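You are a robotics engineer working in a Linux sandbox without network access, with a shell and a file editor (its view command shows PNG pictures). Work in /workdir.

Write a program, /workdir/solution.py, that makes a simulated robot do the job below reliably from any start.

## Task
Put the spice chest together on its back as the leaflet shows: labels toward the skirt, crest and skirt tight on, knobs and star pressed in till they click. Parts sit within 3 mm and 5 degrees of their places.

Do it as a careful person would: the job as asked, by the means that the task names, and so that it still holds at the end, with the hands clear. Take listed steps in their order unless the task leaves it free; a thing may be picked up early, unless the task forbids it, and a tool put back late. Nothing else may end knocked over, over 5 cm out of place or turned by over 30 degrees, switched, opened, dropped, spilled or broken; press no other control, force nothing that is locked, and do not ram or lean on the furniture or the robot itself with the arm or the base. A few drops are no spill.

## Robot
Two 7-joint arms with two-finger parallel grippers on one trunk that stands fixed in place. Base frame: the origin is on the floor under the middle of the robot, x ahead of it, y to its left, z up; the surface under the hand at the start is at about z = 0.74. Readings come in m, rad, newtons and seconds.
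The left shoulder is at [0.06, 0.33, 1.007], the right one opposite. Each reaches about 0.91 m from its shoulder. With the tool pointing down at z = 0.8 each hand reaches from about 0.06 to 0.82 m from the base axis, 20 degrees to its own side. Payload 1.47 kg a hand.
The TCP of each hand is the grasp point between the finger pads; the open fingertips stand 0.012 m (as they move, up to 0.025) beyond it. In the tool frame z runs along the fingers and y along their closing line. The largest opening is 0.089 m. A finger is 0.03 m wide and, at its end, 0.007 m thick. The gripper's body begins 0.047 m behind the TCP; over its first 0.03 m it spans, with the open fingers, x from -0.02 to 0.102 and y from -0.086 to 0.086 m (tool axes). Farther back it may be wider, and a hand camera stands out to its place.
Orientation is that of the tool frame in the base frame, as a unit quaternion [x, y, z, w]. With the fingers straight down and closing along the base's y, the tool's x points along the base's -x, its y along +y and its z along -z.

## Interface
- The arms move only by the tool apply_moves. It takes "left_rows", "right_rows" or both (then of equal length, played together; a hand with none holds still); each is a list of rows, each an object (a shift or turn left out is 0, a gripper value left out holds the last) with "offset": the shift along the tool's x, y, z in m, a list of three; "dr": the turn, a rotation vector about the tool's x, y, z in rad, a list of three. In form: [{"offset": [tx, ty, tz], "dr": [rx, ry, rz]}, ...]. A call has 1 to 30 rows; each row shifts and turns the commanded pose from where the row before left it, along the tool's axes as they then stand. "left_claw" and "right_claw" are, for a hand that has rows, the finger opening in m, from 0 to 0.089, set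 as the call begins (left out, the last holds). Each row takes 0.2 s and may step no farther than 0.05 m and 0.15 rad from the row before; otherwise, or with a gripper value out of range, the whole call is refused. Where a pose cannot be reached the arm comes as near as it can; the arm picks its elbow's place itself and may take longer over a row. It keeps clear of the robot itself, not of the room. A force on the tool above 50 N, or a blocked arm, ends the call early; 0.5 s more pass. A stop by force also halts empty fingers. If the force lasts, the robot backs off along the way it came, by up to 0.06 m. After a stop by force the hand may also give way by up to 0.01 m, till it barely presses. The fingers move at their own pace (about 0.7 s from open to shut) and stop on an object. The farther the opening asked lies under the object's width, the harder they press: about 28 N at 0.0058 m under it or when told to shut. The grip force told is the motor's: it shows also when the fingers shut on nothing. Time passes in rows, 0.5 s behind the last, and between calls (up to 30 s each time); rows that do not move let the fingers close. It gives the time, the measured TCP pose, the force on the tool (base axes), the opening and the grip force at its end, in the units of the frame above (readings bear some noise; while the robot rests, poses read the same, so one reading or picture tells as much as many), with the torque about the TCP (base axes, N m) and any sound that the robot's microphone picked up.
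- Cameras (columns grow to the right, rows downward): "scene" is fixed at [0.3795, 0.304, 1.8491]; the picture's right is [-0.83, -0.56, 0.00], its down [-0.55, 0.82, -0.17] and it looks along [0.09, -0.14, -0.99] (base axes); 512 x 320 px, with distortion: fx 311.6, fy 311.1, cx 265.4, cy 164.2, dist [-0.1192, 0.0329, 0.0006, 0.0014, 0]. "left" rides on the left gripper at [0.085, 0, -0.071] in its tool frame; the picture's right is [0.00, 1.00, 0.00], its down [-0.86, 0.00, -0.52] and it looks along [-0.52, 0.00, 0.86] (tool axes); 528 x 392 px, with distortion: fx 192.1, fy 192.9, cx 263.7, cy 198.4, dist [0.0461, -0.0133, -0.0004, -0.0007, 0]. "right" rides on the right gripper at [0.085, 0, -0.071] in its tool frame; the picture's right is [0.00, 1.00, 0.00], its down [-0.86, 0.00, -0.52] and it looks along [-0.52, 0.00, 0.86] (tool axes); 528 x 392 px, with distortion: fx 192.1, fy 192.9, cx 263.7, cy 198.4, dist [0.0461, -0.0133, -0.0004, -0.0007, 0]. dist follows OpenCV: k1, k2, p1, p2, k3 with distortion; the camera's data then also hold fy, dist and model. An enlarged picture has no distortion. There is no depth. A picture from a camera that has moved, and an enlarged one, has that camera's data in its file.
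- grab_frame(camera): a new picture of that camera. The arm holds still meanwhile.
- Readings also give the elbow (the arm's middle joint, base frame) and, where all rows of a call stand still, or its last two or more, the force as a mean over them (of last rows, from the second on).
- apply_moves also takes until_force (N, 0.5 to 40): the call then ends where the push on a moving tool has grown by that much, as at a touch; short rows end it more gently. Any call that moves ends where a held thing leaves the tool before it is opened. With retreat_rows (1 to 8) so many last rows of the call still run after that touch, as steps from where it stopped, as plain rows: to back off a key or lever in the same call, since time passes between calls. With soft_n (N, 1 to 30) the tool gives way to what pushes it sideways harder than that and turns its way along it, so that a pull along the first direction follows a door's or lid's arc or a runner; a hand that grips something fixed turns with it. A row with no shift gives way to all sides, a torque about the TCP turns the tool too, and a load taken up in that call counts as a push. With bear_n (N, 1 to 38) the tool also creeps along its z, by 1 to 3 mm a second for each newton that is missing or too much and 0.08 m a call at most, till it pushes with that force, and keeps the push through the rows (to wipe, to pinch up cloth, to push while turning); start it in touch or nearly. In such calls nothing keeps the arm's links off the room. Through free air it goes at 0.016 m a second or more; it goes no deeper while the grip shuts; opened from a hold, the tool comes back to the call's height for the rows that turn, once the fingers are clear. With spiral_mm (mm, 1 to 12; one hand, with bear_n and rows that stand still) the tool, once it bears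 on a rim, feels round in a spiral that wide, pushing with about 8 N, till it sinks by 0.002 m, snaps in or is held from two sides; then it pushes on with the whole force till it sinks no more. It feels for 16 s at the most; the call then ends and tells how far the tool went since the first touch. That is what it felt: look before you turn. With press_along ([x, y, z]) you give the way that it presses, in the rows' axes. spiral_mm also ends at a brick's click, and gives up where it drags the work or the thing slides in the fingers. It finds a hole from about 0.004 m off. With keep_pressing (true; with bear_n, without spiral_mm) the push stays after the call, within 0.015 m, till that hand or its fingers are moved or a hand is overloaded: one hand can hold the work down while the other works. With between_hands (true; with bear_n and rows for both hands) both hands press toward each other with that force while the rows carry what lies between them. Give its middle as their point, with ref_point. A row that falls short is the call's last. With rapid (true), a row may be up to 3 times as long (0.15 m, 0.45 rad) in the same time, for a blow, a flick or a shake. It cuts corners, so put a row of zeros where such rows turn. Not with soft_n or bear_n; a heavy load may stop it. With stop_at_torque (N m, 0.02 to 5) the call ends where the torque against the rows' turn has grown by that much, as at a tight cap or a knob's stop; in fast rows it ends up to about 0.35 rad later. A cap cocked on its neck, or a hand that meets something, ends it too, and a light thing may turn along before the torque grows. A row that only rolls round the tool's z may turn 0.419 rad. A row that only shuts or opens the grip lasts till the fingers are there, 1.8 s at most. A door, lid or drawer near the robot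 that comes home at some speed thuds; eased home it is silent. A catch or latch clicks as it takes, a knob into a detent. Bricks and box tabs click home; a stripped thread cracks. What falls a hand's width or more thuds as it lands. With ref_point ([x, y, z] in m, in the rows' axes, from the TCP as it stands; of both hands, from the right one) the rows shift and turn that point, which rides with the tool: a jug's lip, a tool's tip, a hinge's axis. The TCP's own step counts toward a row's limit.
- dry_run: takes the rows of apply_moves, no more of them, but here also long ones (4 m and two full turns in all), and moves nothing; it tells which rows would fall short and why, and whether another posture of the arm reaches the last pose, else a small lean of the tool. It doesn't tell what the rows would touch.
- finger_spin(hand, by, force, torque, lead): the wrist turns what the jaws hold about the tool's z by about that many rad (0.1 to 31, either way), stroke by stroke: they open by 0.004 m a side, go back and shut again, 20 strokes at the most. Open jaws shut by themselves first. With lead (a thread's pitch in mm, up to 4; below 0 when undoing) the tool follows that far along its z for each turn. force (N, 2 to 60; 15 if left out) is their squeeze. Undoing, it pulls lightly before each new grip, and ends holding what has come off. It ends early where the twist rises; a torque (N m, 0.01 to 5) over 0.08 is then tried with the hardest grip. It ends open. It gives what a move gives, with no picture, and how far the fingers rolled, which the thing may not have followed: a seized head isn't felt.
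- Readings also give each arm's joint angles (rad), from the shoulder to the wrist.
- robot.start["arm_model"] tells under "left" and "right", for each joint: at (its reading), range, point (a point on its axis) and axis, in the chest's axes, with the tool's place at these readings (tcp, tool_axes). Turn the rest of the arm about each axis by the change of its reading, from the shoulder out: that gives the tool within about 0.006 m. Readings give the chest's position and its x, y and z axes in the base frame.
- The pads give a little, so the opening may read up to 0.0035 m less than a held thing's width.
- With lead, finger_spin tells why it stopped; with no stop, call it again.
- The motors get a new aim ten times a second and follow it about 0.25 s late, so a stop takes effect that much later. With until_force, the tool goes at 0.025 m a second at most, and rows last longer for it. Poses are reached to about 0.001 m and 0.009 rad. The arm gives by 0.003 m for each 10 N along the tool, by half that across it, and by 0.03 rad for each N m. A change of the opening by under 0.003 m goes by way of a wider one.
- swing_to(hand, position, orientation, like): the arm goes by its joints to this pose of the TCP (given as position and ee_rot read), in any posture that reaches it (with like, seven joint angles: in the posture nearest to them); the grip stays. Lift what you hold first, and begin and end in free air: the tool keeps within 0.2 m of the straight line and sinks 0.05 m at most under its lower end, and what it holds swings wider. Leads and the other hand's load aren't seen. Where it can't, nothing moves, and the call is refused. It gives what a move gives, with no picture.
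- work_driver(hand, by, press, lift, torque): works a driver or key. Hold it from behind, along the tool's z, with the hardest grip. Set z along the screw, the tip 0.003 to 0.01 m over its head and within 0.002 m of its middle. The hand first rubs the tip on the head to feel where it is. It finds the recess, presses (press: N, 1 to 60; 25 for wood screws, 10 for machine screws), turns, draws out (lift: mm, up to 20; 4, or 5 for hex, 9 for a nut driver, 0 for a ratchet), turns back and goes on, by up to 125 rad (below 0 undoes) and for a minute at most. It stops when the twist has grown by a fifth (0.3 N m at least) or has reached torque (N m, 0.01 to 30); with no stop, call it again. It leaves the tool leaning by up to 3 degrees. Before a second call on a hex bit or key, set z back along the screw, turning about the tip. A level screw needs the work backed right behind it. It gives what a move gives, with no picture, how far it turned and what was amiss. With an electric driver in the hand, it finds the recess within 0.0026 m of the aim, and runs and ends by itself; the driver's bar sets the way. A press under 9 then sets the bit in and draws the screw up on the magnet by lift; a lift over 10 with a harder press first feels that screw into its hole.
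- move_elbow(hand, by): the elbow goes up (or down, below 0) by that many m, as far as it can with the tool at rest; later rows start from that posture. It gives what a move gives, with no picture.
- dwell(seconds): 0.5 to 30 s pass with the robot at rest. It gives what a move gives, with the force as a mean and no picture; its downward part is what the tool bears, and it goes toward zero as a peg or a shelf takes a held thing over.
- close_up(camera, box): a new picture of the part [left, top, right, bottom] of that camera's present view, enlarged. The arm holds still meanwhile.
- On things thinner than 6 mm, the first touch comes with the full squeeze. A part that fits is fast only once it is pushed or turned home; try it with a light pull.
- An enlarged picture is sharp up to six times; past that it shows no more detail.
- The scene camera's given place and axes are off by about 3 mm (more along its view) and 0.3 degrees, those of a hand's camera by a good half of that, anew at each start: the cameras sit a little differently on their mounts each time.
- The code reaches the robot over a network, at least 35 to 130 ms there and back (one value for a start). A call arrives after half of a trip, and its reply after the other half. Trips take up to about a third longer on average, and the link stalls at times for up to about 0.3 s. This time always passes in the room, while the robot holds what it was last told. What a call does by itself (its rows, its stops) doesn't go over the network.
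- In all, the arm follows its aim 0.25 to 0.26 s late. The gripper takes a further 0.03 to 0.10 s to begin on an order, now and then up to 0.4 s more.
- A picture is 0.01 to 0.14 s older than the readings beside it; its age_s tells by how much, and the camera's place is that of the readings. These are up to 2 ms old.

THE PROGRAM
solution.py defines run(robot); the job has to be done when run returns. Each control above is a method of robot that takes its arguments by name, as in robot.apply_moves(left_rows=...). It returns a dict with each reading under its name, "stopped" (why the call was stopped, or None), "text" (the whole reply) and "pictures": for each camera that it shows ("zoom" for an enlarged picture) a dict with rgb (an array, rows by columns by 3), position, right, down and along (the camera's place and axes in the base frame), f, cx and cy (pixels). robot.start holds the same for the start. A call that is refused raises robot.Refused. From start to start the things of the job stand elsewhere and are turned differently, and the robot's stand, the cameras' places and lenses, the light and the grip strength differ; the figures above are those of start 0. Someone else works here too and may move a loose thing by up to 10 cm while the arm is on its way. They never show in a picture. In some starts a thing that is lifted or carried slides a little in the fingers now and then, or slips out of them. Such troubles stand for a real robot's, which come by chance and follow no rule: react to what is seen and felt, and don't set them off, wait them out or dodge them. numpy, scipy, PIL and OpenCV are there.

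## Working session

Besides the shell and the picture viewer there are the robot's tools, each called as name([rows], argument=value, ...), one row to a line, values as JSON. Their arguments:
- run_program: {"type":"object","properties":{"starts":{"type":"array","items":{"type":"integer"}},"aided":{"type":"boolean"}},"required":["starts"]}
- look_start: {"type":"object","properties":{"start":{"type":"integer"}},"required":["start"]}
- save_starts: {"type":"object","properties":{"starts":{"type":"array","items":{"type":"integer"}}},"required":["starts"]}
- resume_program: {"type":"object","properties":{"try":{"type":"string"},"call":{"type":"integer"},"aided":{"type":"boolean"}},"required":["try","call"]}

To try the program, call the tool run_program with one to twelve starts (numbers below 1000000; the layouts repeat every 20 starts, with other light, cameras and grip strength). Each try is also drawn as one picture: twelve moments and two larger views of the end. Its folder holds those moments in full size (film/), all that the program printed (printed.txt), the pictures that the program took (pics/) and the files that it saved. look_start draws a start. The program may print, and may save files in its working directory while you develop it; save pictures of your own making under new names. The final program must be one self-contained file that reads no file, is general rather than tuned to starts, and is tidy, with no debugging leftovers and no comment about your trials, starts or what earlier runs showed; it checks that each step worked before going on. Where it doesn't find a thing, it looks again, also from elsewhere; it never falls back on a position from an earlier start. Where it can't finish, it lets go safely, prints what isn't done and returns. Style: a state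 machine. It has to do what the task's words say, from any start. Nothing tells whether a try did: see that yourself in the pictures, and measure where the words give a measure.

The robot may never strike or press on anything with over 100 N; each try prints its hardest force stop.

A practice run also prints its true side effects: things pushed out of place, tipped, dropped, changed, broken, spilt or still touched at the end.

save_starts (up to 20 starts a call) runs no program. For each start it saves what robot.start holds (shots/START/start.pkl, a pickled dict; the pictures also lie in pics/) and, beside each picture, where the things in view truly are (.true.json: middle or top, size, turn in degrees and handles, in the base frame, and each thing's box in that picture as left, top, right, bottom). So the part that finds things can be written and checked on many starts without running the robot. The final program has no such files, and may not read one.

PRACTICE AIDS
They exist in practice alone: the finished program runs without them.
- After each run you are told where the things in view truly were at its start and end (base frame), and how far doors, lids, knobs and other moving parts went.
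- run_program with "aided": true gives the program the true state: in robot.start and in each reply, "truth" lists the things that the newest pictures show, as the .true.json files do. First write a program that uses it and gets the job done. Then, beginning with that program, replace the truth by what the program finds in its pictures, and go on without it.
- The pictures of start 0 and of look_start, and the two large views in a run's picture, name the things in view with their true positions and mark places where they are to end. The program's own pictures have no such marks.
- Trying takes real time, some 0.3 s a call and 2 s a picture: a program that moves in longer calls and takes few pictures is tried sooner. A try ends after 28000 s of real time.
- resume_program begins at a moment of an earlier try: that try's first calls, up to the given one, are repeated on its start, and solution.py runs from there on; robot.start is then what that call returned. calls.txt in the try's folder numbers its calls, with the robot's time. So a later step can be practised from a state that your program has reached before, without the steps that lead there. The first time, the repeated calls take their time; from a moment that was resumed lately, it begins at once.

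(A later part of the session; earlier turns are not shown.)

```bash
cd /workdir; wc -l src/*.py; cat src/80_job.py
```

```text
    28 src/00_head.py
    91 src/10_geometry.py
    76 src/20_kinematics.py
   265 src/30_shapes.py
   328 src/40_vision.py
    68 src/45_calibration.py
   186 src/50_arm.py
   165 src/55_parts.py
   367 src/60_scene.py
   375 src/65_planner.py
    84 src/70_pilot.py
   698 src/80_job.py
  2731 total


# ---------------------------------------------------------------------------------------------
# The job
# ---------------------------------------------------------------------------------------------

MEETING = shift(0.48, 0, 0.97)      # where one hand passes a part to the other


class State(enum.Enum):
    """Each state is handled by the method of Job that has its name, which returns the next state."""
    SURVEY = 'look over the whole table'
    SEARCH = 'look round one place'
    CHOOSE = 'decide what comes next'
    APPROACH = 'go over a part and look at it'
    GRIP = 'grip it and lift it'
    CARRY = 'take it over its next place and look at both'
    HAND_OVER = 'pass a divider that lay flat to the other hand, which pinches its faces'
    LEVEL = 'set a divider straight in the fingers'
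    PLACE = 'put it in or down, and let go'
    CHECK = 'see that it is where it should be'
    PRESS = 'press it home from above'
    NUDGE = 'push free a part that cannot be gripped as it lies'
    PUSH = 'push a board onto the case'
    INSPECT = 'look over the finished chest'
    RECOVER = 'get clear after a setback'
    STOP = 'let go and stand clear'


class Job:
    """The state machine."""

    PATIENCE = 14       # setbacks with one part before the job is given up
    MOST_STEPS = 500    # states in all before it is given up
    TIGHT = 2.2 * MM    # a board whose gap looks narrower than this is on

    def __init__(self, robot):
        self.rig, self.scene = Rig(robot), Scene()
        self.pilot, self.planner = Pilot(self.rig, self.scene), Planner(self.scene, self.rig.arms)
        scene = self.scene
        self.steps = [[scene.long], scene.shorts, scene.boards, scene.drawers, [scene.star], scene.knobs]
        self.done, self.pressed = set(), set()
        self.setbacks, self.moves = collections.Counter(), collections.Counter()
        self.surveys = self.looks = 0
        self.squared_up = False
        self.part = self.stance = self.shove = None
        self.goals, self.must_stop = [], False
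        self.tumbled = self.crooked = False
        self.focus = None       # where to search

    def run(self):
        state = State.SURVEY
        for _ in range(self.MOST_STEPS):
            if state is State.STOP:
                break
            try:
                state = getattr(self, state.name.lower())()
            except (Setback, self.rig.robot.Refused) as setback:
                state = self.note(setback, State.RECOVER)
        self.stop()

    def note(self, setback, state):
        """Counts a setback; goes on with that state unless there were too many."""
        print(f'{self.part.name if self.part else "table"}: {setback}')
        self.setbacks[self.part] += 1
        return state if self.setbacks[self.part] <= self.PATIENCE else State.STOP

    # Where the parts belong

    def board_seat(self, board):
        return turn(Z, 0 if board is self.scene.crest else np.pi) @ shift(y=CASE_SIDE)

    def board_offset(self, board):
        """How a board lies off its seat: along the case, away from it, and turned."""
        return untwist(inverse(self.scene.case.frame @ self.board_seat(board)) @ board.frame)[[0, 1, 5]]

    def lined_up(self, board):
        if board.frame is None or lean(board.frame) > 3 * DEG:
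            return False
        along, gap, angle = self.board_offset(board)
        return abs(along) < 12 * MM and -6 * MM < gap < 65 * MM and abs(angle) < 8 * DEG

    def is_on(self, board, play):
        return self.lined_up(board) and self.board_offset(board)[1] < play

    def seats(self, part):
        """The free spots in which a part may end."""
        scene = self.scene
        if part in scene.boards:
            return [Spot(self.board_seat(part) @ shift(y=gap), scene.case, cost=5 * (gap - BOARD_GAPS[0]))
                    for gap in BOARD_GAPS]
        if part is scene.star:
            seat = Spot(shift(0, 28.5 * MM, BOARD_THICKNESS - PEG), scene.crest, PEG, 4 * MM, open_side=Y)
            return [seat] if scene.crest in self.done else []
        if part in scene.knobs:
            return [Spot(shift(0, 4 * MM, DRAWER_HEIGHT - PEG), drawer, PEG, 4 * MM) for drawer in scene.drawers
                    if drawer in self.done and drawer.guests in ([], [part])]
        if part in scene.drawers:
            row, column = divmod(scene.drawers.index(part), 3)
            locals_, drop = [shift((column - 1) * CELL_X, (1 - 2 * row) * CELL_Y)], 27 * MM
        elif part in scene.shorts:
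            taken = [other.local[0, 3] for other in scene.shorts if other in self.done]
            locals_ = [shift(x) @ turn(Z, np.pi / 2) for x in (-GROOVE, GROOVE) if all(x * t < 0 for t in taken)]
            drop = 27 * MM
        else:
            locals_, drop = [np.eye(4)], 0
        return [Spot(raised(local, CASE_FLOOR), scene.case, CASE_TOP - CASE_FLOOR, drop) for local in locals_]

    # Finding things

    def survey(self):
        scene, views = self.scene, []
        for arm in self.rig.lookers:
            own = self.pilot.survey(arm, self.surveys)
            if not self.surveys:
                calibrate(arm.lens, own)
            views += own
        if not self.surveys:
            scene.explore(views, [arm.lens for arm in self.rig.arms])
        else:
            scene.review(views)
        self.surveys += 1
        self.adopt(views)
        return self.resume()

    def search(self):
        known = self.scene.standing()
        views = self.pilot.look_round(np.r_[self.focus[:2], TABLE + 0.02])
        self.scene.review(views, self.focus + np.array([[-0.17], [0.17]]))
        self.adopt(views)
        wanted = known + [self.scene.case] + [self.part] * (self.part is not None)
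        return State.SURVEY if any(thing.frame is None for thing in wanted) else self.resume()

    def adopt(self, views):
        """The part that was last handled may be in its place after all."""
        part = self.part
        if part is None or part is self.scene.case or part.host or part.held:
            return
        found = part.frame
        for spot in self.seats(part):
            if spot.depth and spot.host.frame is not None:
                part.put(spot.local, spot.host)
                near = (found is not None and norm(found[:2, 3] - part.frame[:2, 3]) < 7 * MM
                        and apart(found @ part.kind.twins, part.frame)[1].min() < 0.3)
                if near or self.proud(part, views) is not None:
                    return
        part.put(found)

    def resume(self):
        if self.rig.holder is None:
            return State.CHOOSE
        self.orient()
        if any(goal.host and goal.host.frame is None for goal in self.goals):
            return self.note('its place is not to be seen', State.SURVEY)
        return State.CARRY

    def lost(self, thing, why):
        """Forgets where a thing is, to search round where it was."""
        self.focus = thing.middle
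        self.done.discard(thing)
        self.pressed.discard(thing)
        thing.put(None)
        return self.note(why, State.SEARCH)

    def misses(self, thing, views):
        """Notes the exact pose of a thing, and with the case that of its boards. Returns a state if it isn't there."""
        scene, before = self.scene, thing.frame
        riders = [board for board in scene.boards if thing is scene.case and self.is_on(board, 2 * self.TIGHT)]
        if not scene.confirm(thing, views):
            self.focus = thing.middle
            return self.note(f'the {thing.name} is not where it was', State.SEARCH)
        for board in riders:
            board.put(thing.frame @ inverse(before) @ board.frame)
            fit = scene.refit(board, views, least=0.5)
            if fit and fit.merit > CONVINCING:
                board.put(fit.frame)
        return None

    # Deciding

    def choose(self):
        scene = self.scene
        self.part, self.looks = None, 0
        if scene.case.frame is None or scene.long.frame is None:
            return self.note('the case or the long divider is not to be seen', State.SURVEY)
        self.orient()
        self.done -= {board for board in scene.boards if not self.is_on(board, 1.5 * self.TIGHT)}
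        if 'pop' in self.rig.sounds:
            self.done -= set(scene.pegs)
            self.pressed -= set(scene.pegs)
        self.rig.sounds.clear()
        if self.case_is_free and (state := self.make_room()):
            return state
        self.reserve(scene.case.frame)
        for step in self.steps:
            parts = [part for part in step if part not in self.done]
            if parts:
                return self.begin(parts)
        return State.INSPECT

    @property
    def case_is_free(self):
        """Whether the case can still be lifted, and either side of it be taken for the top."""
        return not any(map(self.lined_up, self.scene.boards)) and not self.done & set(self.scene.drawers)

    def orient(self):
        """The case looks the same both ways round; a board that is on it tells which side is the top."""
        if self.scene.case.frame is not None and not self.scene.case.held and self.case_is_free:
            self.scene.case.turn_round()
            if self.case_is_free:
                self.scene.case.turn_round()

    def reserve(self, site):
        gaps = {board: 0 if board in self.done else BOARD_GAPS[-1] for board in self.scene.boards}
        zones = [CASE_ZONE] + [zone for board, gap in gaps.items() for zone in self.planner.lane(board, gap)]
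        self.planner.reserved = [(site, zone) for zone in zones]

    def make_room(self):
        """Sees to it that the case lies with room for both boards. Returns None once it does."""
        case = self.scene.case
        sites, staying = self.planner.sites()
        if self.moves[case] >= 4:
            sites, staying = sites[staying], staying[staying]
        for site, stays in zip(sites[:40:4], staying[:40:4]):
            if stays:
                if apart(site, case.frame)[1] > 1:
                    case.turn_round()
                return None
            self.reserve(site)
            blockers = [thing for thing, blocks in self.planner.blockers(site, [CASE_ZONE]).items() if blocks]
            if self.move_aside(blockers) or (not blockers and self.take_on(case, [Spot(site)])):
                return State.APPROACH
        return None

    def begin(self, parts):
        """Takes on one of the parts of a step or, if none can be moved, something that is in the way."""
        scene, case = self.scene, self.scene.case
        on_the_case = self.planner.blockers(case.frame, [CASE_ZONE], scene.boards)
        parts = [part for part in parts if part.handled and on_the_case.get(part)] or parts
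        known = [part for part in parts if part.frame is not None]
        known.sort(key=lambda part: norm(part.middle - case.middle))
        if not known:
            self.part = parts[0]
            return self.note('it is not to be seen', State.SURVEY)
        for self.part in known:
            if self.part.host not in (None, *scene.fixtures):
                return State.PRESS
        in_the_way = []
        for part in known:
            if part in scene.boards:
                if self.lined_up(part):
                    self.part = part
                    return State.PUSH
                blocking = self.planner.blockers(case.frame, self.planner.lane(part), [part])
                in_the_way += [thing for thing in blocking if blocking[thing]]
                if any(blocking.values()):
                    continue
            if self.take_on(part, self.seats(part)):
                return State.APPROACH
        return self.clear_away(in_the_way) or self.free(known)

    def free(self, parts):
        """Makes room round one of some parts that cannot be gripped, or pushes it away from its neighbours."""
        if state := self.shove_any([part for part in parts if part.handled]):
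            return state
        for part in parts:
            middle, reach = np.r_[part.middle[:2], TABLE], (part.shape.radius + 0.04) / MM
            site, zone = pose(middle), ((-reach, -reach, -9), (reach, reach, 99))
            self.planner.reserved.append((site, zone))
            near = self.planner.blockers(site, [zone], [part, *self.done])
            if state := self.clear_away([thing for thing in near if near[thing]]):
                return state
            self.planner.reserved.pop()
        self.part = parts[0]
        return self.shove_any(parts) or self.lost(self.part.root, 'there is no way to move it')

    def clear_away(self, things):
        return State.APPROACH if self.move_aside(things) else self.shove_any(things)

    def move_aside(self, things):
        """Takes on one of the things, to get it out of the way. None is moved about for ever."""
        return any(self.take_on(thing, self.seats(thing), must_stop=True) for thing in things if self.moves[thing] < 3)

    def shove_any(self, things):
        for thing in things:
            self.shove = thing.host is None and self.moves[thing] < 6 and self.planner.shove(thing)
            if self.shove:
                self.part = thing
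                return State.NUDGE
        return None

    def take_on(self, part, goals, must_stop=False):
        """Makes a part the one to be moved next, if there is a way."""
        self.part, self.goals, self.must_stop = part, goals, must_stop
        return self.plan()

    def plan(self):
        """Finds the next stance. A drawer that has fallen over is stood up first, so that its label can be seen."""
        scene, part, goals = self.scene, self.part, self.goals
        if not part.held:
            self.tumbled = lean(part.frame) > 0.2
        if self.tumbled and part in scene.drawers:
            goals = [spot for spot in self.planner.stops(part) if lean(spot.frame) < 0.2]
        if self.tumbled and part in scene.dividers:
            goals = goals + self.meeting_spots()
        self.stance = self.planner.plan(part, goals, self.must_stop)
        return self.stance is not None

    def meeting_spots(self):
        """Where a flat divider can be held out, with its upper edge toward an arm that reaches the case."""
        spans = {arm: norm((self.scene.case.middle - arm.chain.shoulder)[:2]) for arm in self.rig.arms}
        return [Spot(MEETING @ turn(X, -np.sign(arm.chain.shoulder[1]) * np.pi / 4),
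                     cost=np.interp(span, (0.64, 0.74), (0.5, 4)), giver=self.rig.other(arm))
                for arm, span in spans.items() if span < 0.74]

    # Moving a part

    def hover(self):
        """The pose from which the hand looks before it goes down."""
        stance = self.stance
        if self.part.held:
< truncated lines 335-395 >
...was')
        fit = self.scene.fit_in_hand(self.part, arm.look(self.part.corners + np.array([[[-0.01]], [[0.01]]])), arm.tool)
        if fit.good:
            arm.take(self.part, Grip(inverse(fit.frame) @ arm.tool, arm.hold.width))
        elif self.part is self.scene.star and self.moves[self.part] < 5:
            self.must_stop = True

    def carry(self):
        arm = self.rig.holder
        if self.crooked:
            return State.LEVEL
        if not self.plan():
            self.must_stop = not self.must_stop
            raise Setback('there is no way to put it down')
        self.pilot.travel(arm, self.hover())
        self.see_hold(arm)
        if self.stance.spot.giver:
            return State.HAND_OVER
        host = self.stance.spot.host
        if host and (state := self.misses(host.root, [arm.look()])):
            return state
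        if not self.plan():
            raise Setback('there is no way to put it down')
        return State.PLACE if self.in_position(arm) else self.look_again(State.CARRY)

    def hand_over(self):
        part, giver = self.part, self.rig.holder
        taker = self.rig.other(giver)
        aside = shift(x=-8 * MM * np.sign(giver.hold.tool[0, 3]))
        grips = [Grip(aside @ grip.tool, grip.width) for grip in part.kind.grips if lean(grip.tool @ DOWN) < 0.1]
        joints, good = taker.chain.solve(part.frame @ np.array([grip.tool for grip in grips]))
        grip, back = grips[np.argmin(np.abs(joints[:, 6]) + 10 * ~good)], shift(z=-0.09)
        tool, opening = part.frame @ grip.tool, grip.width + 0.02
        self.pilot.cross(taker, tool @ back, opening)
        if not taker.feel([tool @ shift(z=-0.035), tool], 5):
            taker.grip(0)
        if not taker.feels(grip.width):
            taker.grip(opening)
            taker.glide(tool @ back)
            raise Setback('the other hand did not get hold of it')
        hold = Grip(grip.tool @ pose((inverse(tool) @ taker.tool)[:3, 3] * (1, 0, 1)), grip.width)
        giver.grip(giver.width + GRIP_ROOM)
        giver.take(None, None)
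        taker.take(part, hold)
        self.tumbled = self.must_stop = False
        giver.glide(giver.aim @ back)
        return State.CARRY

    def level(self):
        """Sets the divider on the rim of the case, where it swivels level and shows how far it has slid."""
        part, arm, case = self.part, self.rig.holder, self.scene.case
        self.crooked = False
        rim = shift(y=57.5 * MM) if part is self.scene.long else shift(x=97.2 * MM) @ turn(Z, np.pi / 2)
        stance = self.planner.plan(part, [Spot(raised(twin @ rim, CASE_TOP), case) for twin in case.kind.twins])
        if stance is None or stance.spot.host is not case:
            return State.CARRY
        self.pilot.travel(arm, raised(stance.tool, 0.04))
        if state := self.misses(case, [arm.look()]):
            self.crooked = True
            return state
        if not arm.feel([raised(stance.tool, 0.035), raised(stance.tool, -0.02)], 9, 0.015):
            raise Setback('it did not meet the rim of the case')
        resting = stance.spot.frame @ stance.twin
        unfelt = twist(untwist(inverse(resting) @ part.frame) * (1, 1, 0, 1, 0, 1))
        arm.take(part, Grip(inverse(resting @ unfelt) @ arm.tool, arm.hold.width))
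        arm.rise(0.03)
        return State.CARRY

    def place(self):
        part, stance, arm, spot = self.part, self.stance, self.stance.arm, self.stance.spot
        self.rig.sounds.clear()
        # Should it not go in, a divider is levelled; anything else is put down and gripped anew.
        self.crooked = part in self.scene.dividers and spot.host is not None
        self.must_stop = not self.crooked
        if spot.depth:
            self.insert(arm, stance)
        else:
            arm.feel([raised(stance.tool, 0.015), raised(stance.tool, stance.lift - 1.5 * MM)], 4)
            if arm.tool[2, 3] > stance.tool[2, 3] + 8 * MM:
                raise Setback('it met something on the way down')
        arm.grip(stance.opening)
        arm.take(None, None)
        part.put(*((spot.local @ stance.twin, spot.host) if spot.depth else (spot.frame @ stance.twin,)))
        arm.rise(self.over_the_top() - stance.lift + 0.03)
        return State.CHECK

    def lower(self, heights, force, speed=0.025):
        """Goes down to these heights over the spot, or till it meets that force. Tells the height reached."""
        arm, home = self.stance.arm, self.stance.tool
        if arm.feel(raised(home, np.array(heights)), force, speed):
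            arm.aim = raised(home, arm.tool[2, 3] - home[2, 3])
        return arm.tool[2, 3] - home[2, 3]

    def rock(self, size, descent):
        arm, home = self.stance.arm, self.stance.tool
        arm.rock(raised(home, arm.aim[2, 3] - home[2, 3] - descent), self.stance.spot.frame[:3, :3], size)

    def insert(self, arm, stance):
        """Lowers the held part into its host, as far as the fingers can go with it."""
        spot, snug = stance.spot, self.part in self.scene.dividers
        leeway = 9 * MM if snug else 4.5 * MM
        met = self.lower([spot.depth + 12 * MM, spot.depth + 1.5 * MM], 5) > spot.depth + leeway + 2 * MM
        if met and not self.clicked:
            raise Setback('it met something above its place')
        enough = stance.lift + leeway
        if snug:
            self.find_grooves(arm, stance)
            enough = max(enough, spot.depth / 2 + 4 * MM)
        force, speed = 9 if snug else 5, 0.025 if spot.depth > PEG else 0.008
        for size in (1.5 * MM, 2.5 * MM, 2.5 * MM, None):
            if self.clicked or self.lower([stance.lift or -1 * MM], force, speed) < enough or self.clicked:
                break
            if size is None:
                raise Setback('it does not go in')
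            self.rock(size, 3 * MM)
        if not (snug or self.clicked):
            self.see_host(arm)

    def find_grooves(self, arm, stance):
        """Works both ends of a divider past the rim. It is drawn away from an end that catches."""
        across = stance.tool[:3, 1]
        self.rock(2.4 * MM, 7 * MM)
        for size in (3 * MM, 4 * MM):
            pitching = arm.torque @ across
            if abs(pitching) < 0.085 and arm.force[2] < 1.6:
                break
            away = pose(np.clip(pitching / 0.1, -1, 1) * 1.2 * MM * np.cross(across, Z))
            stance.grip = Grip(stance.grip.tool @ inverse(stance.tool) @ away @ stance.tool, stance.grip.width)
            self.rock(size, 0)
        self.lower([stance.spot.depth - 12 * MM], 5, 0.012)
        if abs(arm.torque @ across) > 0.16:
            raise Setback('one end is caught on the rim')
        self.see_host(arm)

    def see_host(self, arm):
        """Makes sure that the host is still under the hand."""
        root = self.stance.spot.host.root
        fit = self.scene.refit(root, [arm.look()])
        if fit and fit.merit < 0.6 and not self.clicked:
            raise Setback(f'the {root.name} is not under it')

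    def check(self):
        scene, part, views = self.scene, self.part, [self.rig.active.look()]
        if part.host is None:
            if part in scene.boards:
                scene.confirm(scene.case, views)
            return State.CHOOSE if scene.identify(part, views) else self.lost(part, 'it did not stay where it was put')
        if state := self.misses(part.root, views):
            return state
        if not self.clicked:
            proud = self.proud(part, views)
            if proud is None:
                proud = self.proud(part, self.pilot.look_round(part.middle, 0.18))
            if proud is None:
                return self.lost(part, 'it is not in its place')
            if part.host in scene.fixtures:
                return State.CHOOSE
            if part not in self.pressed and (proud > 3 * MM or part in scene.pegs):
                return State.PRESS
        self.done.add(part)
        return State.CHOOSE

    def proud(self, part, views):
        """How far a part stands above its seat; None if it isn't in it, or is turned in it."""
        scene = self.scene
        with part.by_itself():
            fit = scene.refit(part, views, slack=SEATED)
        if not (fit and fit.good):
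            return None
        offset = untwist(inverse(part.frame) @ fit.frame)
        turned = abs(offset[5]) > 4.7 * DEG and part not in scene.knobs
        if part in scene.drawers and not part.guests:
            with part.by_itself():
                part.put(fit.frame)
                turned |= scene.is_turned(part, views)
        return None if norm(offset[:2]) > 3.5 * MM or turned else offset[2]

    @property
    def clicked(self):
        """Whether the part in hand is a peg that has been heard to take."""
        return self.part in self.scene.pegs and bool(self.rig.sounds) and self.rig.sounds[-1] != 'pop'

    def press(self):
        scene, part = self.scene, self.part
        tilts = np.radians(either_way(0, 15, 30, 45))
        touches = product(shift(z=part.kind.shape.corners[:, 2].max()), round_the_clock(12), DOWN,
                          turn(Y, tilts) @ shift(x=14 * MM * np.sign(tilts), z=-fingertip(0)))
        ways = part.frame @ shift(z=np.array([0.005, 0.03])) @ touches[:, None]
        arm, index = Surroundings(scene).best_way(self.rig.arms, ways)
        self.pilot.travel(arm, ways[index, 1], 0)
        if state := self.misses(part.root, [arm.look()]):
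            return state
        home = part.frame @ touches[index]
        arm.feel(raised(home, 0.012), 3)
        for force in (5, 10):
            arm.feel(raised(home, -0.012), force, 0.012)
            if self.clicked:
                break
        height = arm.tool[2, 3] - home[2, 3]
        arm.rise(0.035 - height)
        arm.grip(Arm.WIDEST / 2)
        if abs(height) > 3 * MM and not self.clicked:
            return self.note('it did not go home', State.CHECK)
        self.pressed.add(part)
        return State.CHECK

    def nudge(self):
        arm, (above, behind, end) = self.shove
        self.moves[self.part] += 1
        self.part.handled = True
        self.pilot.travel(arm, above, 0)
        if not arm.feel(behind, 4) or arm.tool[2, 3] < behind[2, 3] + 2.5 * MM:
            arm.feel(raised(end, arm.aim[2, 3] - end[2, 3]), 8)
            self.part.put(pose(arm.aim[:3, 3] - behind[:3, 3]) @ self.part.frame)
            arm.glide(pose(6 * MM * unit(behind[:3, 3] - end[:3, 3])) @ arm.aim)
        arm.rise(0.08)
        return self.lost(self.part, 'it had to be pushed free')

    def push(self):
        scene, board = self.scene, self.part
        if state := self.see_board():
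            return state
        if not self.lined_up(board):
            return self.note('it no longer lies before its place', State.CHOOSE)
        along, gap, _ = self.board_offset(board)
        behind = board.kind.grips[0].width + np.array([gap + 8 * MM, gap + 8 * MM, -5.5 * MM])
        points = shift(along * np.array([1, 1, 0.5]), behind, fingertip(0) + np.array([0.045, 3.5 * MM, 3.5 * MM]))
        ways = scene.case.frame @ self.board_seat(board) @ points @ np.array([[push.tool] for push in PUSHES])
        fees = [push.cost + self.planner.shunned[push, board] for push in PUSHES]
        arm, index = Surroundings(scene, [board]).best_way(self.rig.arms, ways, fees=fees)
        way = ways[index]
        self.pilot.travel(arm, way[0], 0)
        if arm.feel(way[1], 5) and arm.tool[2, 3] > way[1, 2, 3] + 3 * MM:
            self.planner.shunned[PUSHES[index], board] += 1
            raise Setback('the hand met something behind it')
        arm.feel(way[2], 14)
        back = pose(8 * MM * unit(way[1, :3, 3] - way[2, :3, 3])) @ arm.aim
        arm.glide([back, raised(back, 0.03)], 0.06)
        board.put(scene.case.frame @ self.board_seat(board))
        if state := self.see_board():
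            return state
        along, gap, angle = self.board_offset(board)
        if abs(along) > 2.5 * MM or gap > self.TIGHT or abs(angle) > 1.5 * DEG:
            return self.note('it is not tight on', State.CHOOSE)
        self.done.add(board)
        return State.CHOOSE

    def see_board(self):
        """Looks at case and board from over their joint. Returns the next state if one of them is gone."""
        case, board = self.scene.case, self.part
        joint = case.frame @ self.board_seat(board)
        tools = joint @ shift(0, 0.01, 0.145) @ turn(Z, np.radians([0, 45, 90, 135, 180])) @ DOWN
        arm, index = Surroundings(self.scene).best_way(self.rig.arms, tools[:, None])
        self.pilot.travel(arm, tools[index], 0)
        view = arm.look(np.r_[case.corners, board.corners])
        return self.misses(case, [view]) or self.misses(board, [view])

    # The end

    def inspect(self):
        scene = self.scene
        if not self.squared_up:
            self.squared_up = True
            self.done -= set(scene.boards)
            return State.CHOOSE
        views = self.pilot.look_round(scene.case.middle, 0.22)
        for thing in scene.case, *scene.boards:
            if state := self.misses(thing, views):
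                return state
        for self.part in scene.boards:
            if not self.is_on(self.part, self.TIGHT):
                self.done.discard(self.part)
                return self.note('it is no longer tight on', State.CHOOSE)
        for self.part in scene.drawers + scene.pegs:
            if self.proud(self.part, views) is None:
                self.squared_up = False
                return self.lost(self.part, 'it is no longer in its place')
        return State.STOP

    def recover(self):
        holder = self.rig.holder
        slipped = holder and holder.width < holder.hold.width - 5 * MM
        if slipped:
            holder.take(None, None)
        for arm in self.rig.arms:
            if arm.tool[2, 3] < TABLE + 0.15:
                arm.rise(0.05)
        if slipped:
            holder.grip(Arm.WIDEST / 2)
            return self.lost(self.part, 'it has slipped out of the fingers')
        if self.part is None or self.part.frame is None:
            return State.SURVEY
        self.focus = self.part.middle
        return State.SEARCH

    def stop(self):
        def trying():
            return contextlib.suppress(Setback, self.rig.robot.Refused)

        if arm := self.rig.holder:
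            with trying():
                if self.take_on(arm.load, [], must_stop=True):
                    self.pilot.travel(arm, self.hover())
            with trying():
                arm.feel(raised(arm.aim, -0.3), 4)
            with trying():
                arm.grip(arm.width + GRIP_ROOM)
            arm.take(None, None)
        for arm in self.rig.arms:
            with trying():
                self.pilot.park(arm)
        undone = [part.name for step in self.steps for part in step if part not in self.done]
        print('Not done: ' + ', '.join(undone) if undone else 'The spice chest is put together.')


def run(robot):
    Job(robot).run()
```

```bash
cd /workdir; sed -n 240,264p runs/025_start104/log.txt | cut -c1-200; sed -n 333,400p src/80_job.py; grep -n "def fit_in_hand" -A28 src/60_scene.py; grep -n "def refit" -A22 src/60_scene.py; grep -n "SEATED" src/*.py; ls runs/025_start104 | head -30; grep -n -i "star" src/30_shapes.py src/55_parts.py
```

```text
[ 466 c269]     fit skirt v 74 UNSEEN
[ 466 c269]     fit yellow drawer v 74 ok 0.90 0.84 (0.4 -0.2 0.8 -0.0 0.4 -0.1)
[ 466 c269] APPROACH star
[ 474 c273]     trk star v 75 ok 0.86 0.81 (-0.2 -0.7 -0.1 0.0 0.0 -0.0)
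[ 474 c273] GRIP star l tool (424.0 -175.4 774.1 -7.0 0.0) lift 0.00 open 57.09 cost 0.84 table 
[ 477 c274]     . apply l 8   F (-0.3 0.5 -0.5) T (0.0 0.1 0.0) w 57.20 off (0.5 -0.8 -0.5)
[ 479 c275]     . apply l 1   F (0.2 -0.1 0.6) T (0.1 0.4 0.0) w 38.80 off (0.5 -0.7 -0.4)
[ 480 c276] CARRY star
[ 488 c280]     hand star v 76 ok 0.89 0.74 (-0.4 0.7 -0.0 -0.0 -0.5 -3.7) lean 0.48
[ 488 c281]     trk crest v 77 ok 0.69 0.89 (1.2 -0.6 -0.2 0.0 0.0 0.1)
[ 488 c281] PLACE star l tool (539.3 244.5 782.9 113.0 0.5) lift 0.00 open 44.90 cost 0.12 crest GOAL
[ 492 c282]     . apply l 7   F (-0.4 -0.1 1.0) T (-0.5 -0.2 0.0) w 38.20 off (-0.8 -0.5 9.5)
[ 494 c283]     . apply l 7   F (-0.4 0.0 1.0) T (0.4 0.1 -0.1) w 37.90 off (-0.0 0.3 -0.1)
[ 494 c284]     fit crest v 78 ok 0.68 0.88 (-0.5 0.3 -0.2 0.0 -0.0 0.0)
[ 496 c287]     trk crest v 79 ok 0.66 0.87 (-1.1 0.4 -0.3 0.0 -0.0 0.2)
[ 496 c287]     fit star v 79 ok 0.88 0.78 (0.5 0.1 1.0 -0.4 -0.5 4.1)
[ 496 c287] PRESS star
[ 501 c290]     . apply l 3   F (0.4 0.1 -0.9) T (0.2 0.6 0.0) w 0.00 off (535.9 243.9 823.3)
[ 501 c291]     trk crest v 80 ok 0.67 0.91 (0.3 -0.3 -0.0 0.0 -0.0 -0.0)
[ 502 c292]     . apply l 4   F (-0.2 0.2 0.4) T (0.1 -0.3 0.0) w 0.00 off (536.2 244.5 804.7)
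[ 504 c293]     . apply l 10 stopped in row 7 (left hand): the force on the tool changed by as much ['heard: snap'] F (0.1 -0.2 0.6) T (-0.3 0.0 0.2) w 0.00 off (537.7 244.8 792.7)
[ 507 c296]     trk crest v 81 ok 0.67 0.88 (0.0 0.2 -0.1 0.0 -0.0 0.0)
[ 507 c296] APPROACH knob
[ 512 c300]     trk knob v 82 ok 0.88 0.93 (0.9 -1.2 0.1 0.0 0.0 0.0)
[ 512 c300] GRIP knob l tool (592.6 -18.7 776.6 117.1 0.0) lift 0.00 open 34.10 cost 0.00 table 

    def look_again(self, state):
        """The picture has changed the plan: the hand goes where the new one begins."""
        self.looks += 1
        return state if self.looks % 4 else self.note('the plan keeps changing', state)

    def approach(self):
        scene, part, arm = self.scene, self.part, self.stance.arm
        self.pilot.travel(arm, self.hover(), self.stance.opening)
        view = arm.look(part.root.corners + np.array([[[-0.015]], [[0.015]]]))
        if part.host:
            if state := self.misses(part.root, [view]):
                return state
            with part.by_itself():
                fit = scene.refit(part, [view])
            if not (fit and fit.good):
                return self.lost(part, 'it is not where it was')
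            part.put(inverse(part.host.frame) @ fit.frame, part.host)
        elif not scene.identify(part, [view]):
            return self.lost(part, 'it is not where it was')
        if not self.plan():
            return self.note('there is no way to move it as it lies', State.CHOOSE)
        return State.GRIP if self.in_position(arm) else self.look_again(State.APPROACH)

    def grip(self):
        part, stance, arm = self.part, self.stance, self.stance.arm
        above = arm.reachable(raised(stance.tool, self.over_the_top() + 5 * MM))[0]
        blocked = arm.feel([above, stance.tool], 5, claw=stance.opening)
        if not blocked or arm.tool[2, 3] < stance.tool[2, 3] + 2 * MM:
            arm.grip(0)
        if not arm.feels(stance.grip.width):
            self.planner.shunned[stance.grip, arm] += 0.2
            arm.grip(stance.opening)
            raise Setback('the fingers met something on the way' if blocked else 'the fingers did not close on it')
        miss = (inverse(stance.tool) @ arm.tool)[:3, 3] * (1, 0, 1)
        self.done.discard(part)
        self.pressed.discard(part)
        arm.take(part, Grip(stance.grip.tool @ pose(miss), stance.grip.width))
        self.crooked = False
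        arm.glide(stance.spot.way_out(0.022) @ arm.aim, 0.04)
        self.moves[part] += 1
        return State.CARRY if self.moves[part] < 7 else self.note('it has been moved too often', State.CARRY)

    def see_hold(self, arm):
        """Checks that the part is still held, and notes how it sits in the fingers.

        The star can't be turned once it has clicked in, so it is gripped anew unless it is seen clearly.
        """
        if not arm.feels(arm.hold.width):
            raise Setback('it is no longer held as it was')
        fit = self.scene.fit_in_hand(self.part, arm.look(self.part.corners + np.array([[[-0.01]], [[0.01]]])), arm.tool)
        if fit.good:
            arm.take(self.part, Grip(inverse(fit.frame) @ arm.tool, arm.hold.width))
        elif self.part is self.scene.star and self.moves[self.part] < 5:
            self.must_stop = True

    def carry(self):
        arm = self.rig.holder
        if self.crooked:
            return State.LEVEL
        if not self.plan():
            self.must_stop = not self.must_stop
            raise Setback('there is no way to put it down')
        self.pilot.travel(arm, self.hover())
        self.see_hold(arm)
        if self.stance.spot.giver:
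            return State.HAND_OVER
        host = self.stance.spot.host
350:    def fit_in_hand(self, thing, view, tool):
351-        """Fits a held thing, which may have slid down between the pads or, less likely, sideways or round."""
352-        shape, axes, sights = thing.shape, tool[:3, :3], self.sights(thing, [view])
353-        spins = either_way(5, 10, 15) * (thing is self.star)
354-        slack = np.array([1.5, 0.5, 2, 8, 0.7 / shape.radius, 50 if spins else 12]) * MM
355-        best, pads = Fit(thing.frame), tool[:3, 3] + 15 * MM * axes[:, 2]
356-        mishaps = ([(0, pitch, 0) for pitch in either_way(0, 8, 16, 24)] + [(0, 0, spin) for spin in spins]
357-                   + [(aside, 0, 0) for aside in either_way(3, 6, 9, 12)])
358-        for aside, pitch, spin in sorted(mishaps, key=norm):
359-            for slide in np.arange(0, 24, 3):
360-                moved = pose((aside * np.cross(axes[:, 1], Z) - slide * Z) * MM) @ thing.frame
361-                start = about(pads, axes, [0, 0, 0, 0, pitch * DEG, spin * DEG]) @ moved
362-                fit = fit_edges(shape, start, sights, axes, slack, (2.5 * MM, 1.2 * MM))
363-                if fit.pinned + fit.merit > best.pinned + best.merit + 0.1:
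364-                    best = fit
365-            if best.good and aside == pitch == spin == 0 and not spins:
366-                break
367-        return best
142:    def refit(self, thing, views, frame=None, slack=LEVEL, least=0.06):
143-        """Fits a thing near to where it should be. None if the views don't show that place."""
144-        frame = thing.frame if frame is None else frame
145-        sights = self.clearest(self.sights(thing, views), thing.shape, frame, least)
146-        return fit_edges(thing.shape, frame, sights, np.eye(3), slack) if sights else None
147-
148-    def likely_places(self, thing, sights, region, heights, count):
149-        """Points on top of the heights round which the views show the thing's colour."""
150-        shape = thing.shape
151-        stride = int(np.clip(shape.radius / 5 / Relief.CELL, 1, 6))
152-        window = Relief.window(region, 0, stride)
153-        floor = cv2.erode(heights, np.ones((5, 5), np.uint8))[window]
154-        tints = {COLOUR[piece.shape.colour] for piece in [thing, *thing.guests]}
155-        blur, blobs = 0.3 * shape.radius / (stride * Relief.CELL), []
156-        for height in np.unique(place(thing.kind.rests, shape.heart[None])[:, 0, 2].round(2)):
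157-            points = Relief.points(window, floor + height)
158-            votes, weights = 0, 0
159-            for sight in sights:
160-                agreement, telling = np.max([sight.agreement(points, tint) for tint in tints], 0)
161-                weight = norm(points - sight.eye) ** -3
162-                votes, weights = votes + weight * agreement, weights + weight * telling
163-            share = np.float32(np.clip(votes / (weights + 10), 0, 1))
164-            blobs.append(cv2.GaussianBlur(share, (0, 0), blur) - cv2.GaussianBlur(share, (0, 0), 2.2 * blur))
src/60_scene.py:48:SEATED = np.array([1.2, 1.2, 5, 30, 30, 50]) * MM
src/80_job.py:548:            fit = scene.refit(part, views, slack=SEATED)
calls.txt
film
film.png
log.txt
pics
printed.txt
scene1.pkl
solution.py
start.pkl
v001.pkl
v002.pkl
v003.pkl
v004.pkl
v005.pkl
v006.pkl
v007.pkl
v008.pkl
v009.pkl
v010.pkl
v011.pkl
v012.pkl
v013.pkl
v014.pkl
v015.pkl
v016.pkl
v017.pkl
v018.pkl
v019.pkl
v020.pkl
v021.pkl
src/30_shapes.py:201:def star_shape():
src/55_parts.py:59:def star_kind():
src/55_parts.py:60:    """The star is gripped between one point and two or, where it stands on edge, between two opposite points."""
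src/55_parts.py:67:    return Kind(star_shape(), 5, ((28.5, 0), (90, 0), (180, 0)), grips, (Z, 8, 30), (1, 2))
```

```bash
cd /workdir; for d in runs/025_* runs/024_* runs/023_*; do echo $d $(grep -E "hand star|fit star" $d/log.txt | sed -E 's/.*(hand|fit) star v *[0-9]+ /\1 /; s/lean.*//' | tr '\n' '|' | cut -c1-260); done
```

```text
runs/025_start100 hand ok 0.84 0.84 (0.1 -0.3 0.5 0.0 0.3 0.4) |fit ok 0.82 0.57 (1.0 -0.2 4.0 -0.5 0.7 -0.0)|fit ok 0.80 0.74 (-0.6 -0.1 4.1 0.1 0.3 -0.1)|
runs/025_start103 hand ok 0.88 0.82 (0.0 -0.3 0.5 0.0 0.1 -0.4) |fit ok 0.91 0.77 (-0.0 -0.2 1.5 -0.0 0.3 0.7)|fit ok 0.90 0.82 (-0.1 0.0 2.1 0.3 -0.6 0.5)|
runs/025_start104 hand ok 0.89 0.74 (-0.4 0.7 -0.0 -0.0 -0.5 -3.7) |fit ok 0.88 0.78 (0.5 0.1 1.0 -0.4 -0.5 4.1)|fit ok 0.91 0.85 (-0.1 0.1 2.5 0.5 0.5 4.2)|
runs/025_start106 hand ok 0.89 0.89 (0.2 -0.2 0.2 -0.1 -0.0 -0.1) |fit ok 0.86 0.75 (1.1 -0.0 2.7 -0.2 0.9 0.3)|fit ok 0.82 0.73 (-0.2 0.1 3.9 0.1 -0.1 0.1)|
runs/025_start110 hand ok 0.85 0.75 (-0.1 -0.4 -0.0 0.0 0.1 -0.2) |fit ok 0.87 0.70 (-0.2 -0.1 2.5 -0.2 -0.5 0.5)|
runs/025_start111 hand ok 0.87 0.83 (0.2 -0.1 0.1 0.0 0.4 -0.5) |fit ok 0.87 0.78 (0.4 -0.0 2.6 -0.6 0.6 0.8)|fit ok 0.88 0.75 (-0.3 -0.1 3.3 -0.3 -0.4 0.4)|
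runs/025_start112 hand ok 0.86 0.65 (-0.1 -0.1 0.1 -0.0 0.2 -0.6) |fit ok 0.88 0.71 (-0.1 -0.0 1.2 0.0 0.5 0.4)|fit ok 0.92 0.84 (-0.0 0.1 2.8 0.3 -0.5 0.2)|
runs/025_start113 hand ok 0.86 0.56 (-0.3 0.8 0.5 0.0 -0.4 -7.5) |fit ok 0.77 0.79 (0.5 0.5 4.7 0.3 -0.1 0.0)|
runs/025_start154 hand ok 0.84 0.75 (0.0 0.2 0.6 -0.0 -0.2 0.1) |fit ok 0.71 0.65 (-1.6 0.1 3.8 -0.2 -0.3 -0.1)|fit ok 0.73 0.78 (0.4 -0.3 4.3 -0.2 -0.4 0.3)|
runs/025_start155 hand ok 0.58 0.66 (-1.5 -0.7 0.5 -5.4 -0.8 -0.2) |hand ok 0.74 0.76 (-0.3 0.6 0.5 0.9 1.2 1.2) |fit BAD 0.45 0.44 (-1.8 -0.0 0.8 -0.1 0.8 1.7)|fit BAD 0.31 0.46 (0.2 -0.2 -2.2 0.1 0.1 3.3)|fit BAD 0.35 0.48 (0.3 -0.7 -2.6 -0.3 -0.2 2.9)|hand ok 0.83 0.66 (-0.6
runs/025_start158 hand ok 0.85 0.73 (-0.0 0.8 0.1 -0.1 -0.1 -0.6) |fit ok 0.77 0.82 (0.4 -0.2 4.4 -0.0 -0.4 0.7)|
runs/025_start159 hand ok 0.87 0.84 (0.4 0.4 0.5 -0.1 -0.1 0.1) |fit ok 0.74 0.87 (-1.3 -0.3 2.4 -0.3 0.4 -0.6)|fit ok 0.79 0.83 (0.1 0.2 4.8 0.3 -0.1 -0.1)|
runs/024_start81 hand ok 0.87 0.83 (-0.5 0.0 0.3 -0.1 0.4 -0.3) |fit ok 0.90 0.76 (0.1 0.2 2.4 0.7 -0.5 0.3)|
runs/024_start82 hand ok 0.73 0.78 (0.2 -0.4 1.1 0.1 0.1 -0.8) |fit ok 0.91 0.72 (0.1 0.4 4.7 -0.4 0.1 -1.4)|fit ok 0.91 0.77 (-0.1 -0.0 1.9 0.6 0.1 -1.4)|
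runs/024_start84 hand ok 0.85 0.82 (1.7 0.5 0.8 0.0 0.1 -0.4) |fit ok 0.86 0.82 (0.0 -0.0 3.2 0.2 0.5 0.1)|
runs/024_start85 hand ok 0.85 0.63 (-0.4 -0.5 -0.4 0.0 -0.1 -0.0) |fit ok 0.81 0.63 (0.1 0.6 -0.2 -0.1 0.5 0.5)|fit ok 0.83 0.87 (0.5 0.5 0.0 0.0 0.0 0.3)|hand ok 0.86 0.73 (1.1 0.7 1.1 -0.2 -0.4 0.4) |fit ok 0.86 0.75 (-0.4 -0.1 -0.1 0.0 0.2 0.6)|
runs/024_start87 hand ok 0.87 0.60 (-0.3 -0.5 -0.1 -0.0 -0.1 -0.2) |fit ok 0.80 0.58 (0.2 -0.0 0.0 -0.4 0.4 0.6)|fit ok 0.82 0.57 (0.4 0.1 -0.0 -0.0 -0.0 0.5)|hand ok 0.87 0.73 (-0.5 -0.5 0.5 0.1 0.2 0.3) |fit ok 0.85 0.46 (0.8 -0.0 3.0 -0.1 0.3 0.2)|fit ok 0.88 0.70 (-0.1 -0.
runs/024_start88 hand ok 0.80 0.84 (-0.0 0.1 0.5 0.4 0.2 -0.7) |fit ok 0.76 0.75 (-0.1 1.8 9.1 0.1 -0.1 -0.8)|fit ok 0.78 0.79 (-0.1 -0.7 5.3 -0.4 0.1 -0.5)|
runs/024_start89 hand ok 0.88 0.80 (0.3 -0.1 -0.1 -0.1 -0.1 -0.4) |fit ok 0.86 0.75 (0.5 0.0 1.7 -0.0 0.4 1.2)|fit ok 0.88 0.84 (-0.3 -0.1 3.9 0.0 -0.3 0.9)|
runs/024_start92 hand ok 0.84 0.48 (-0.4 -0.1 -0.6 -0.0 -0.3 -0.1) |fit ok 0.68 0.71 (0.4 0.1 0.8 -0.2 0.6 0.5)|fit ok 0.84 0.93 (0.4 0.0 -0.0 -0.0 -0.0 0.2)|hand ok 0.85 0.71 (0.1 0.5 0.7 -0.2 0.5 0.3) |fit ok 0.87 0.80 (-0.4 -0.1 1.5 -0.4 -0.1 -0.6)|fit ok 0.73 0.83 (0.2 0.1
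runs/024_start93 hand BAD 0.41 0.42 (0.0 0.2 -0.3 0.1 -0.4 -0.4) |fit ok 0.78 0.77 (-0.1 -0.2 3.9 -0.1 0.4 -4.0)|fit ok 0.88 0.76 (0.5 0.4 1.3 -0.7 -0.3 -4.4)|fit ok 0.75 0.87 (-0.0 0.6 2.1 0.8 0.0 -4.5)|fit ok 0.85 0.67 (0.1 -0.1 1.1 0.1 0.3 -4.4)|fit ok 0.77 0.82 (-0.1 0.4 2
runs/024_start95 hand BAD 0.49 0.54 (-1.6 0.3 0.9 -0.2 0.8 -0.1) |hand ok 0.89 0.73 (0.5 0.1 0.0 -0.2 0.1 0.0) |fit ok 0.85 0.74 (0.1 -0.6 1.1 -0.2 0.1 -0.2)|
runs/024_start96 hand ok 0.84 0.71 (-0.5 -0.6 0.7 -0.3 -0.1 -0.3) |hand ok 0.90 0.85 (-0.3 -0.5 -0.4 0.0 -0.0 0.0) |fit ok 0.88 0.79 (0.1 -0.0 2.4 -0.3 -0.8 0.5)|
runs/024_start97 hand ok 0.85 0.68 (-1.0 -0.1 -0.4 -0.1 0.0 -0.2) |fit ok 0.75 0.68 (0.6 0.4 1.1 -0.5 0.5 1.0)|fit ok 0.82 0.83 (-0.1 0.7 0.0 -0.0 0.0 0.6)|hand ok 0.88 0.71 (0.1 -0.4 0.6 -0.0 -0.0 -0.2) |fit ok 0.82 0.59 (1.1 -0.1 2.8 -0.2 0.4 0.4)|fit ok 0.84 0.70 (-0.2 -0.1
runs/023_start134 hand ok 0.85 0.75 (0.4 0.1 -0.4 0.1 -0.2 -0.3) |fit ok 0.86 0.79 (-0.3 -0.2 1.6 -0.1 -0.5 0.1)|fit ok 0.87 0.77 (-0.1 0.1 2.8 0.6 0.4 0.4)|
runs/023_start60 hand ok 0.83 0.81 (0.0 -0.1 0.5 0.1 0.2 0.1) |fit ok 0.81 0.55 (0.8 -0.3 3.8 -0.5 0.9 -0.7)|fit ok 0.78 0.80 (-0.8 -0.1 5.1 -0.1 0.4 -0.9)|
runs/023_start63 hand ok 0.84 0.61 (0.2 -0.4 0.6 -0.0 0.2 -0.1) |fit ok 0.79 0.82 (-0.6 -0.0 4.3 0.0 0.2 1.4)|
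runs/023_start65 hand ok 0.83 0.51 (-0.4 -0.2 0.1 0.1 0.3 0.2) |fit ok 0.65 0.67 (0.3 0.3 0.6 -0.2 0.6 -0.6)|
runs/023_start66 hand ok 0.91 0.83 (0.0 -0.3 0.5 -0.1 0.1 -0.1) |fit ok 0.86 0.69 (0.5 -0.3 1.7 -0.3 0.7 -1.3)|fit ok 0.85 0.79 (-0.4 0.1 4.6 0.2 -0.1 -1.3)|
runs/023_start68 hand ok 0.85 0.58 (1.1 0.8 2.9 -0.1 -0.2 -0.1) |hand ok 0.84 0.78 (-1.3 0.8 -1.1 -0.0 -0.3 -0.5) |fit ok 0.85 0.84 (-0.5 -0.2 2.0 -0.3 -0.7 0.0)|fit ok 0.87 0.88 (0.2 0.0 3.8 0.1 0.3 0.4)|
runs/023_start70 hand ok 0.87 0.77 (-0.2 -0.4 0.0 -0.1 0.0 -0.2) |fit ok 0.77 0.74 (-0.2 -0.4 3.2 0.2 -0.3 0.0)|
runs/023_start71 hand ok 0.85 0.71 (0.9 0.3 0.4 0.0 -0.1 -0.1) |fit ok 0.84 0.81 (0.1 -0.1 4.0 -0.3 0.3 0.1)|
runs/023_start72
runs/023_start75 fit BAD 0.25 -0.95 (-0.6 -0.0 1.6 0.3 0.1 -0.3)|fit BAD 0.24 -0.93 (-0.0 -0.2 2.7 -0.0 0.1 0.6)|fit BAD 0.24 -0.94 (-0.2 -0.1 -0.4 0.0 0.0 -0.1)|fit BAD 0.20 -0.94 (-0.0 0.0 -0.4 0.1 -0.2 -1.1)|fit BAD 0.25 -0.94 (-0.0 -0.1 0.5 -0.0 0.1 1.0)|fit BAD 0.21 -0.97
runs/023_start78 hand ok 0.84 0.73 (0.8 0.6 0.1 0.1 0.0 -0.3) |fit ok 0.84 0.75 (0.2 -0.0 3.8 0.4 0.0 0.3)|
runs/023_start79 hand ok 0.88 0.76 (0.5 0.5 0.4 0.1 -0.3 -0.3) |fit ok 0.86 0.78 (0.3 -0.2 4.2 -0.1 0.1 0.3)|
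```

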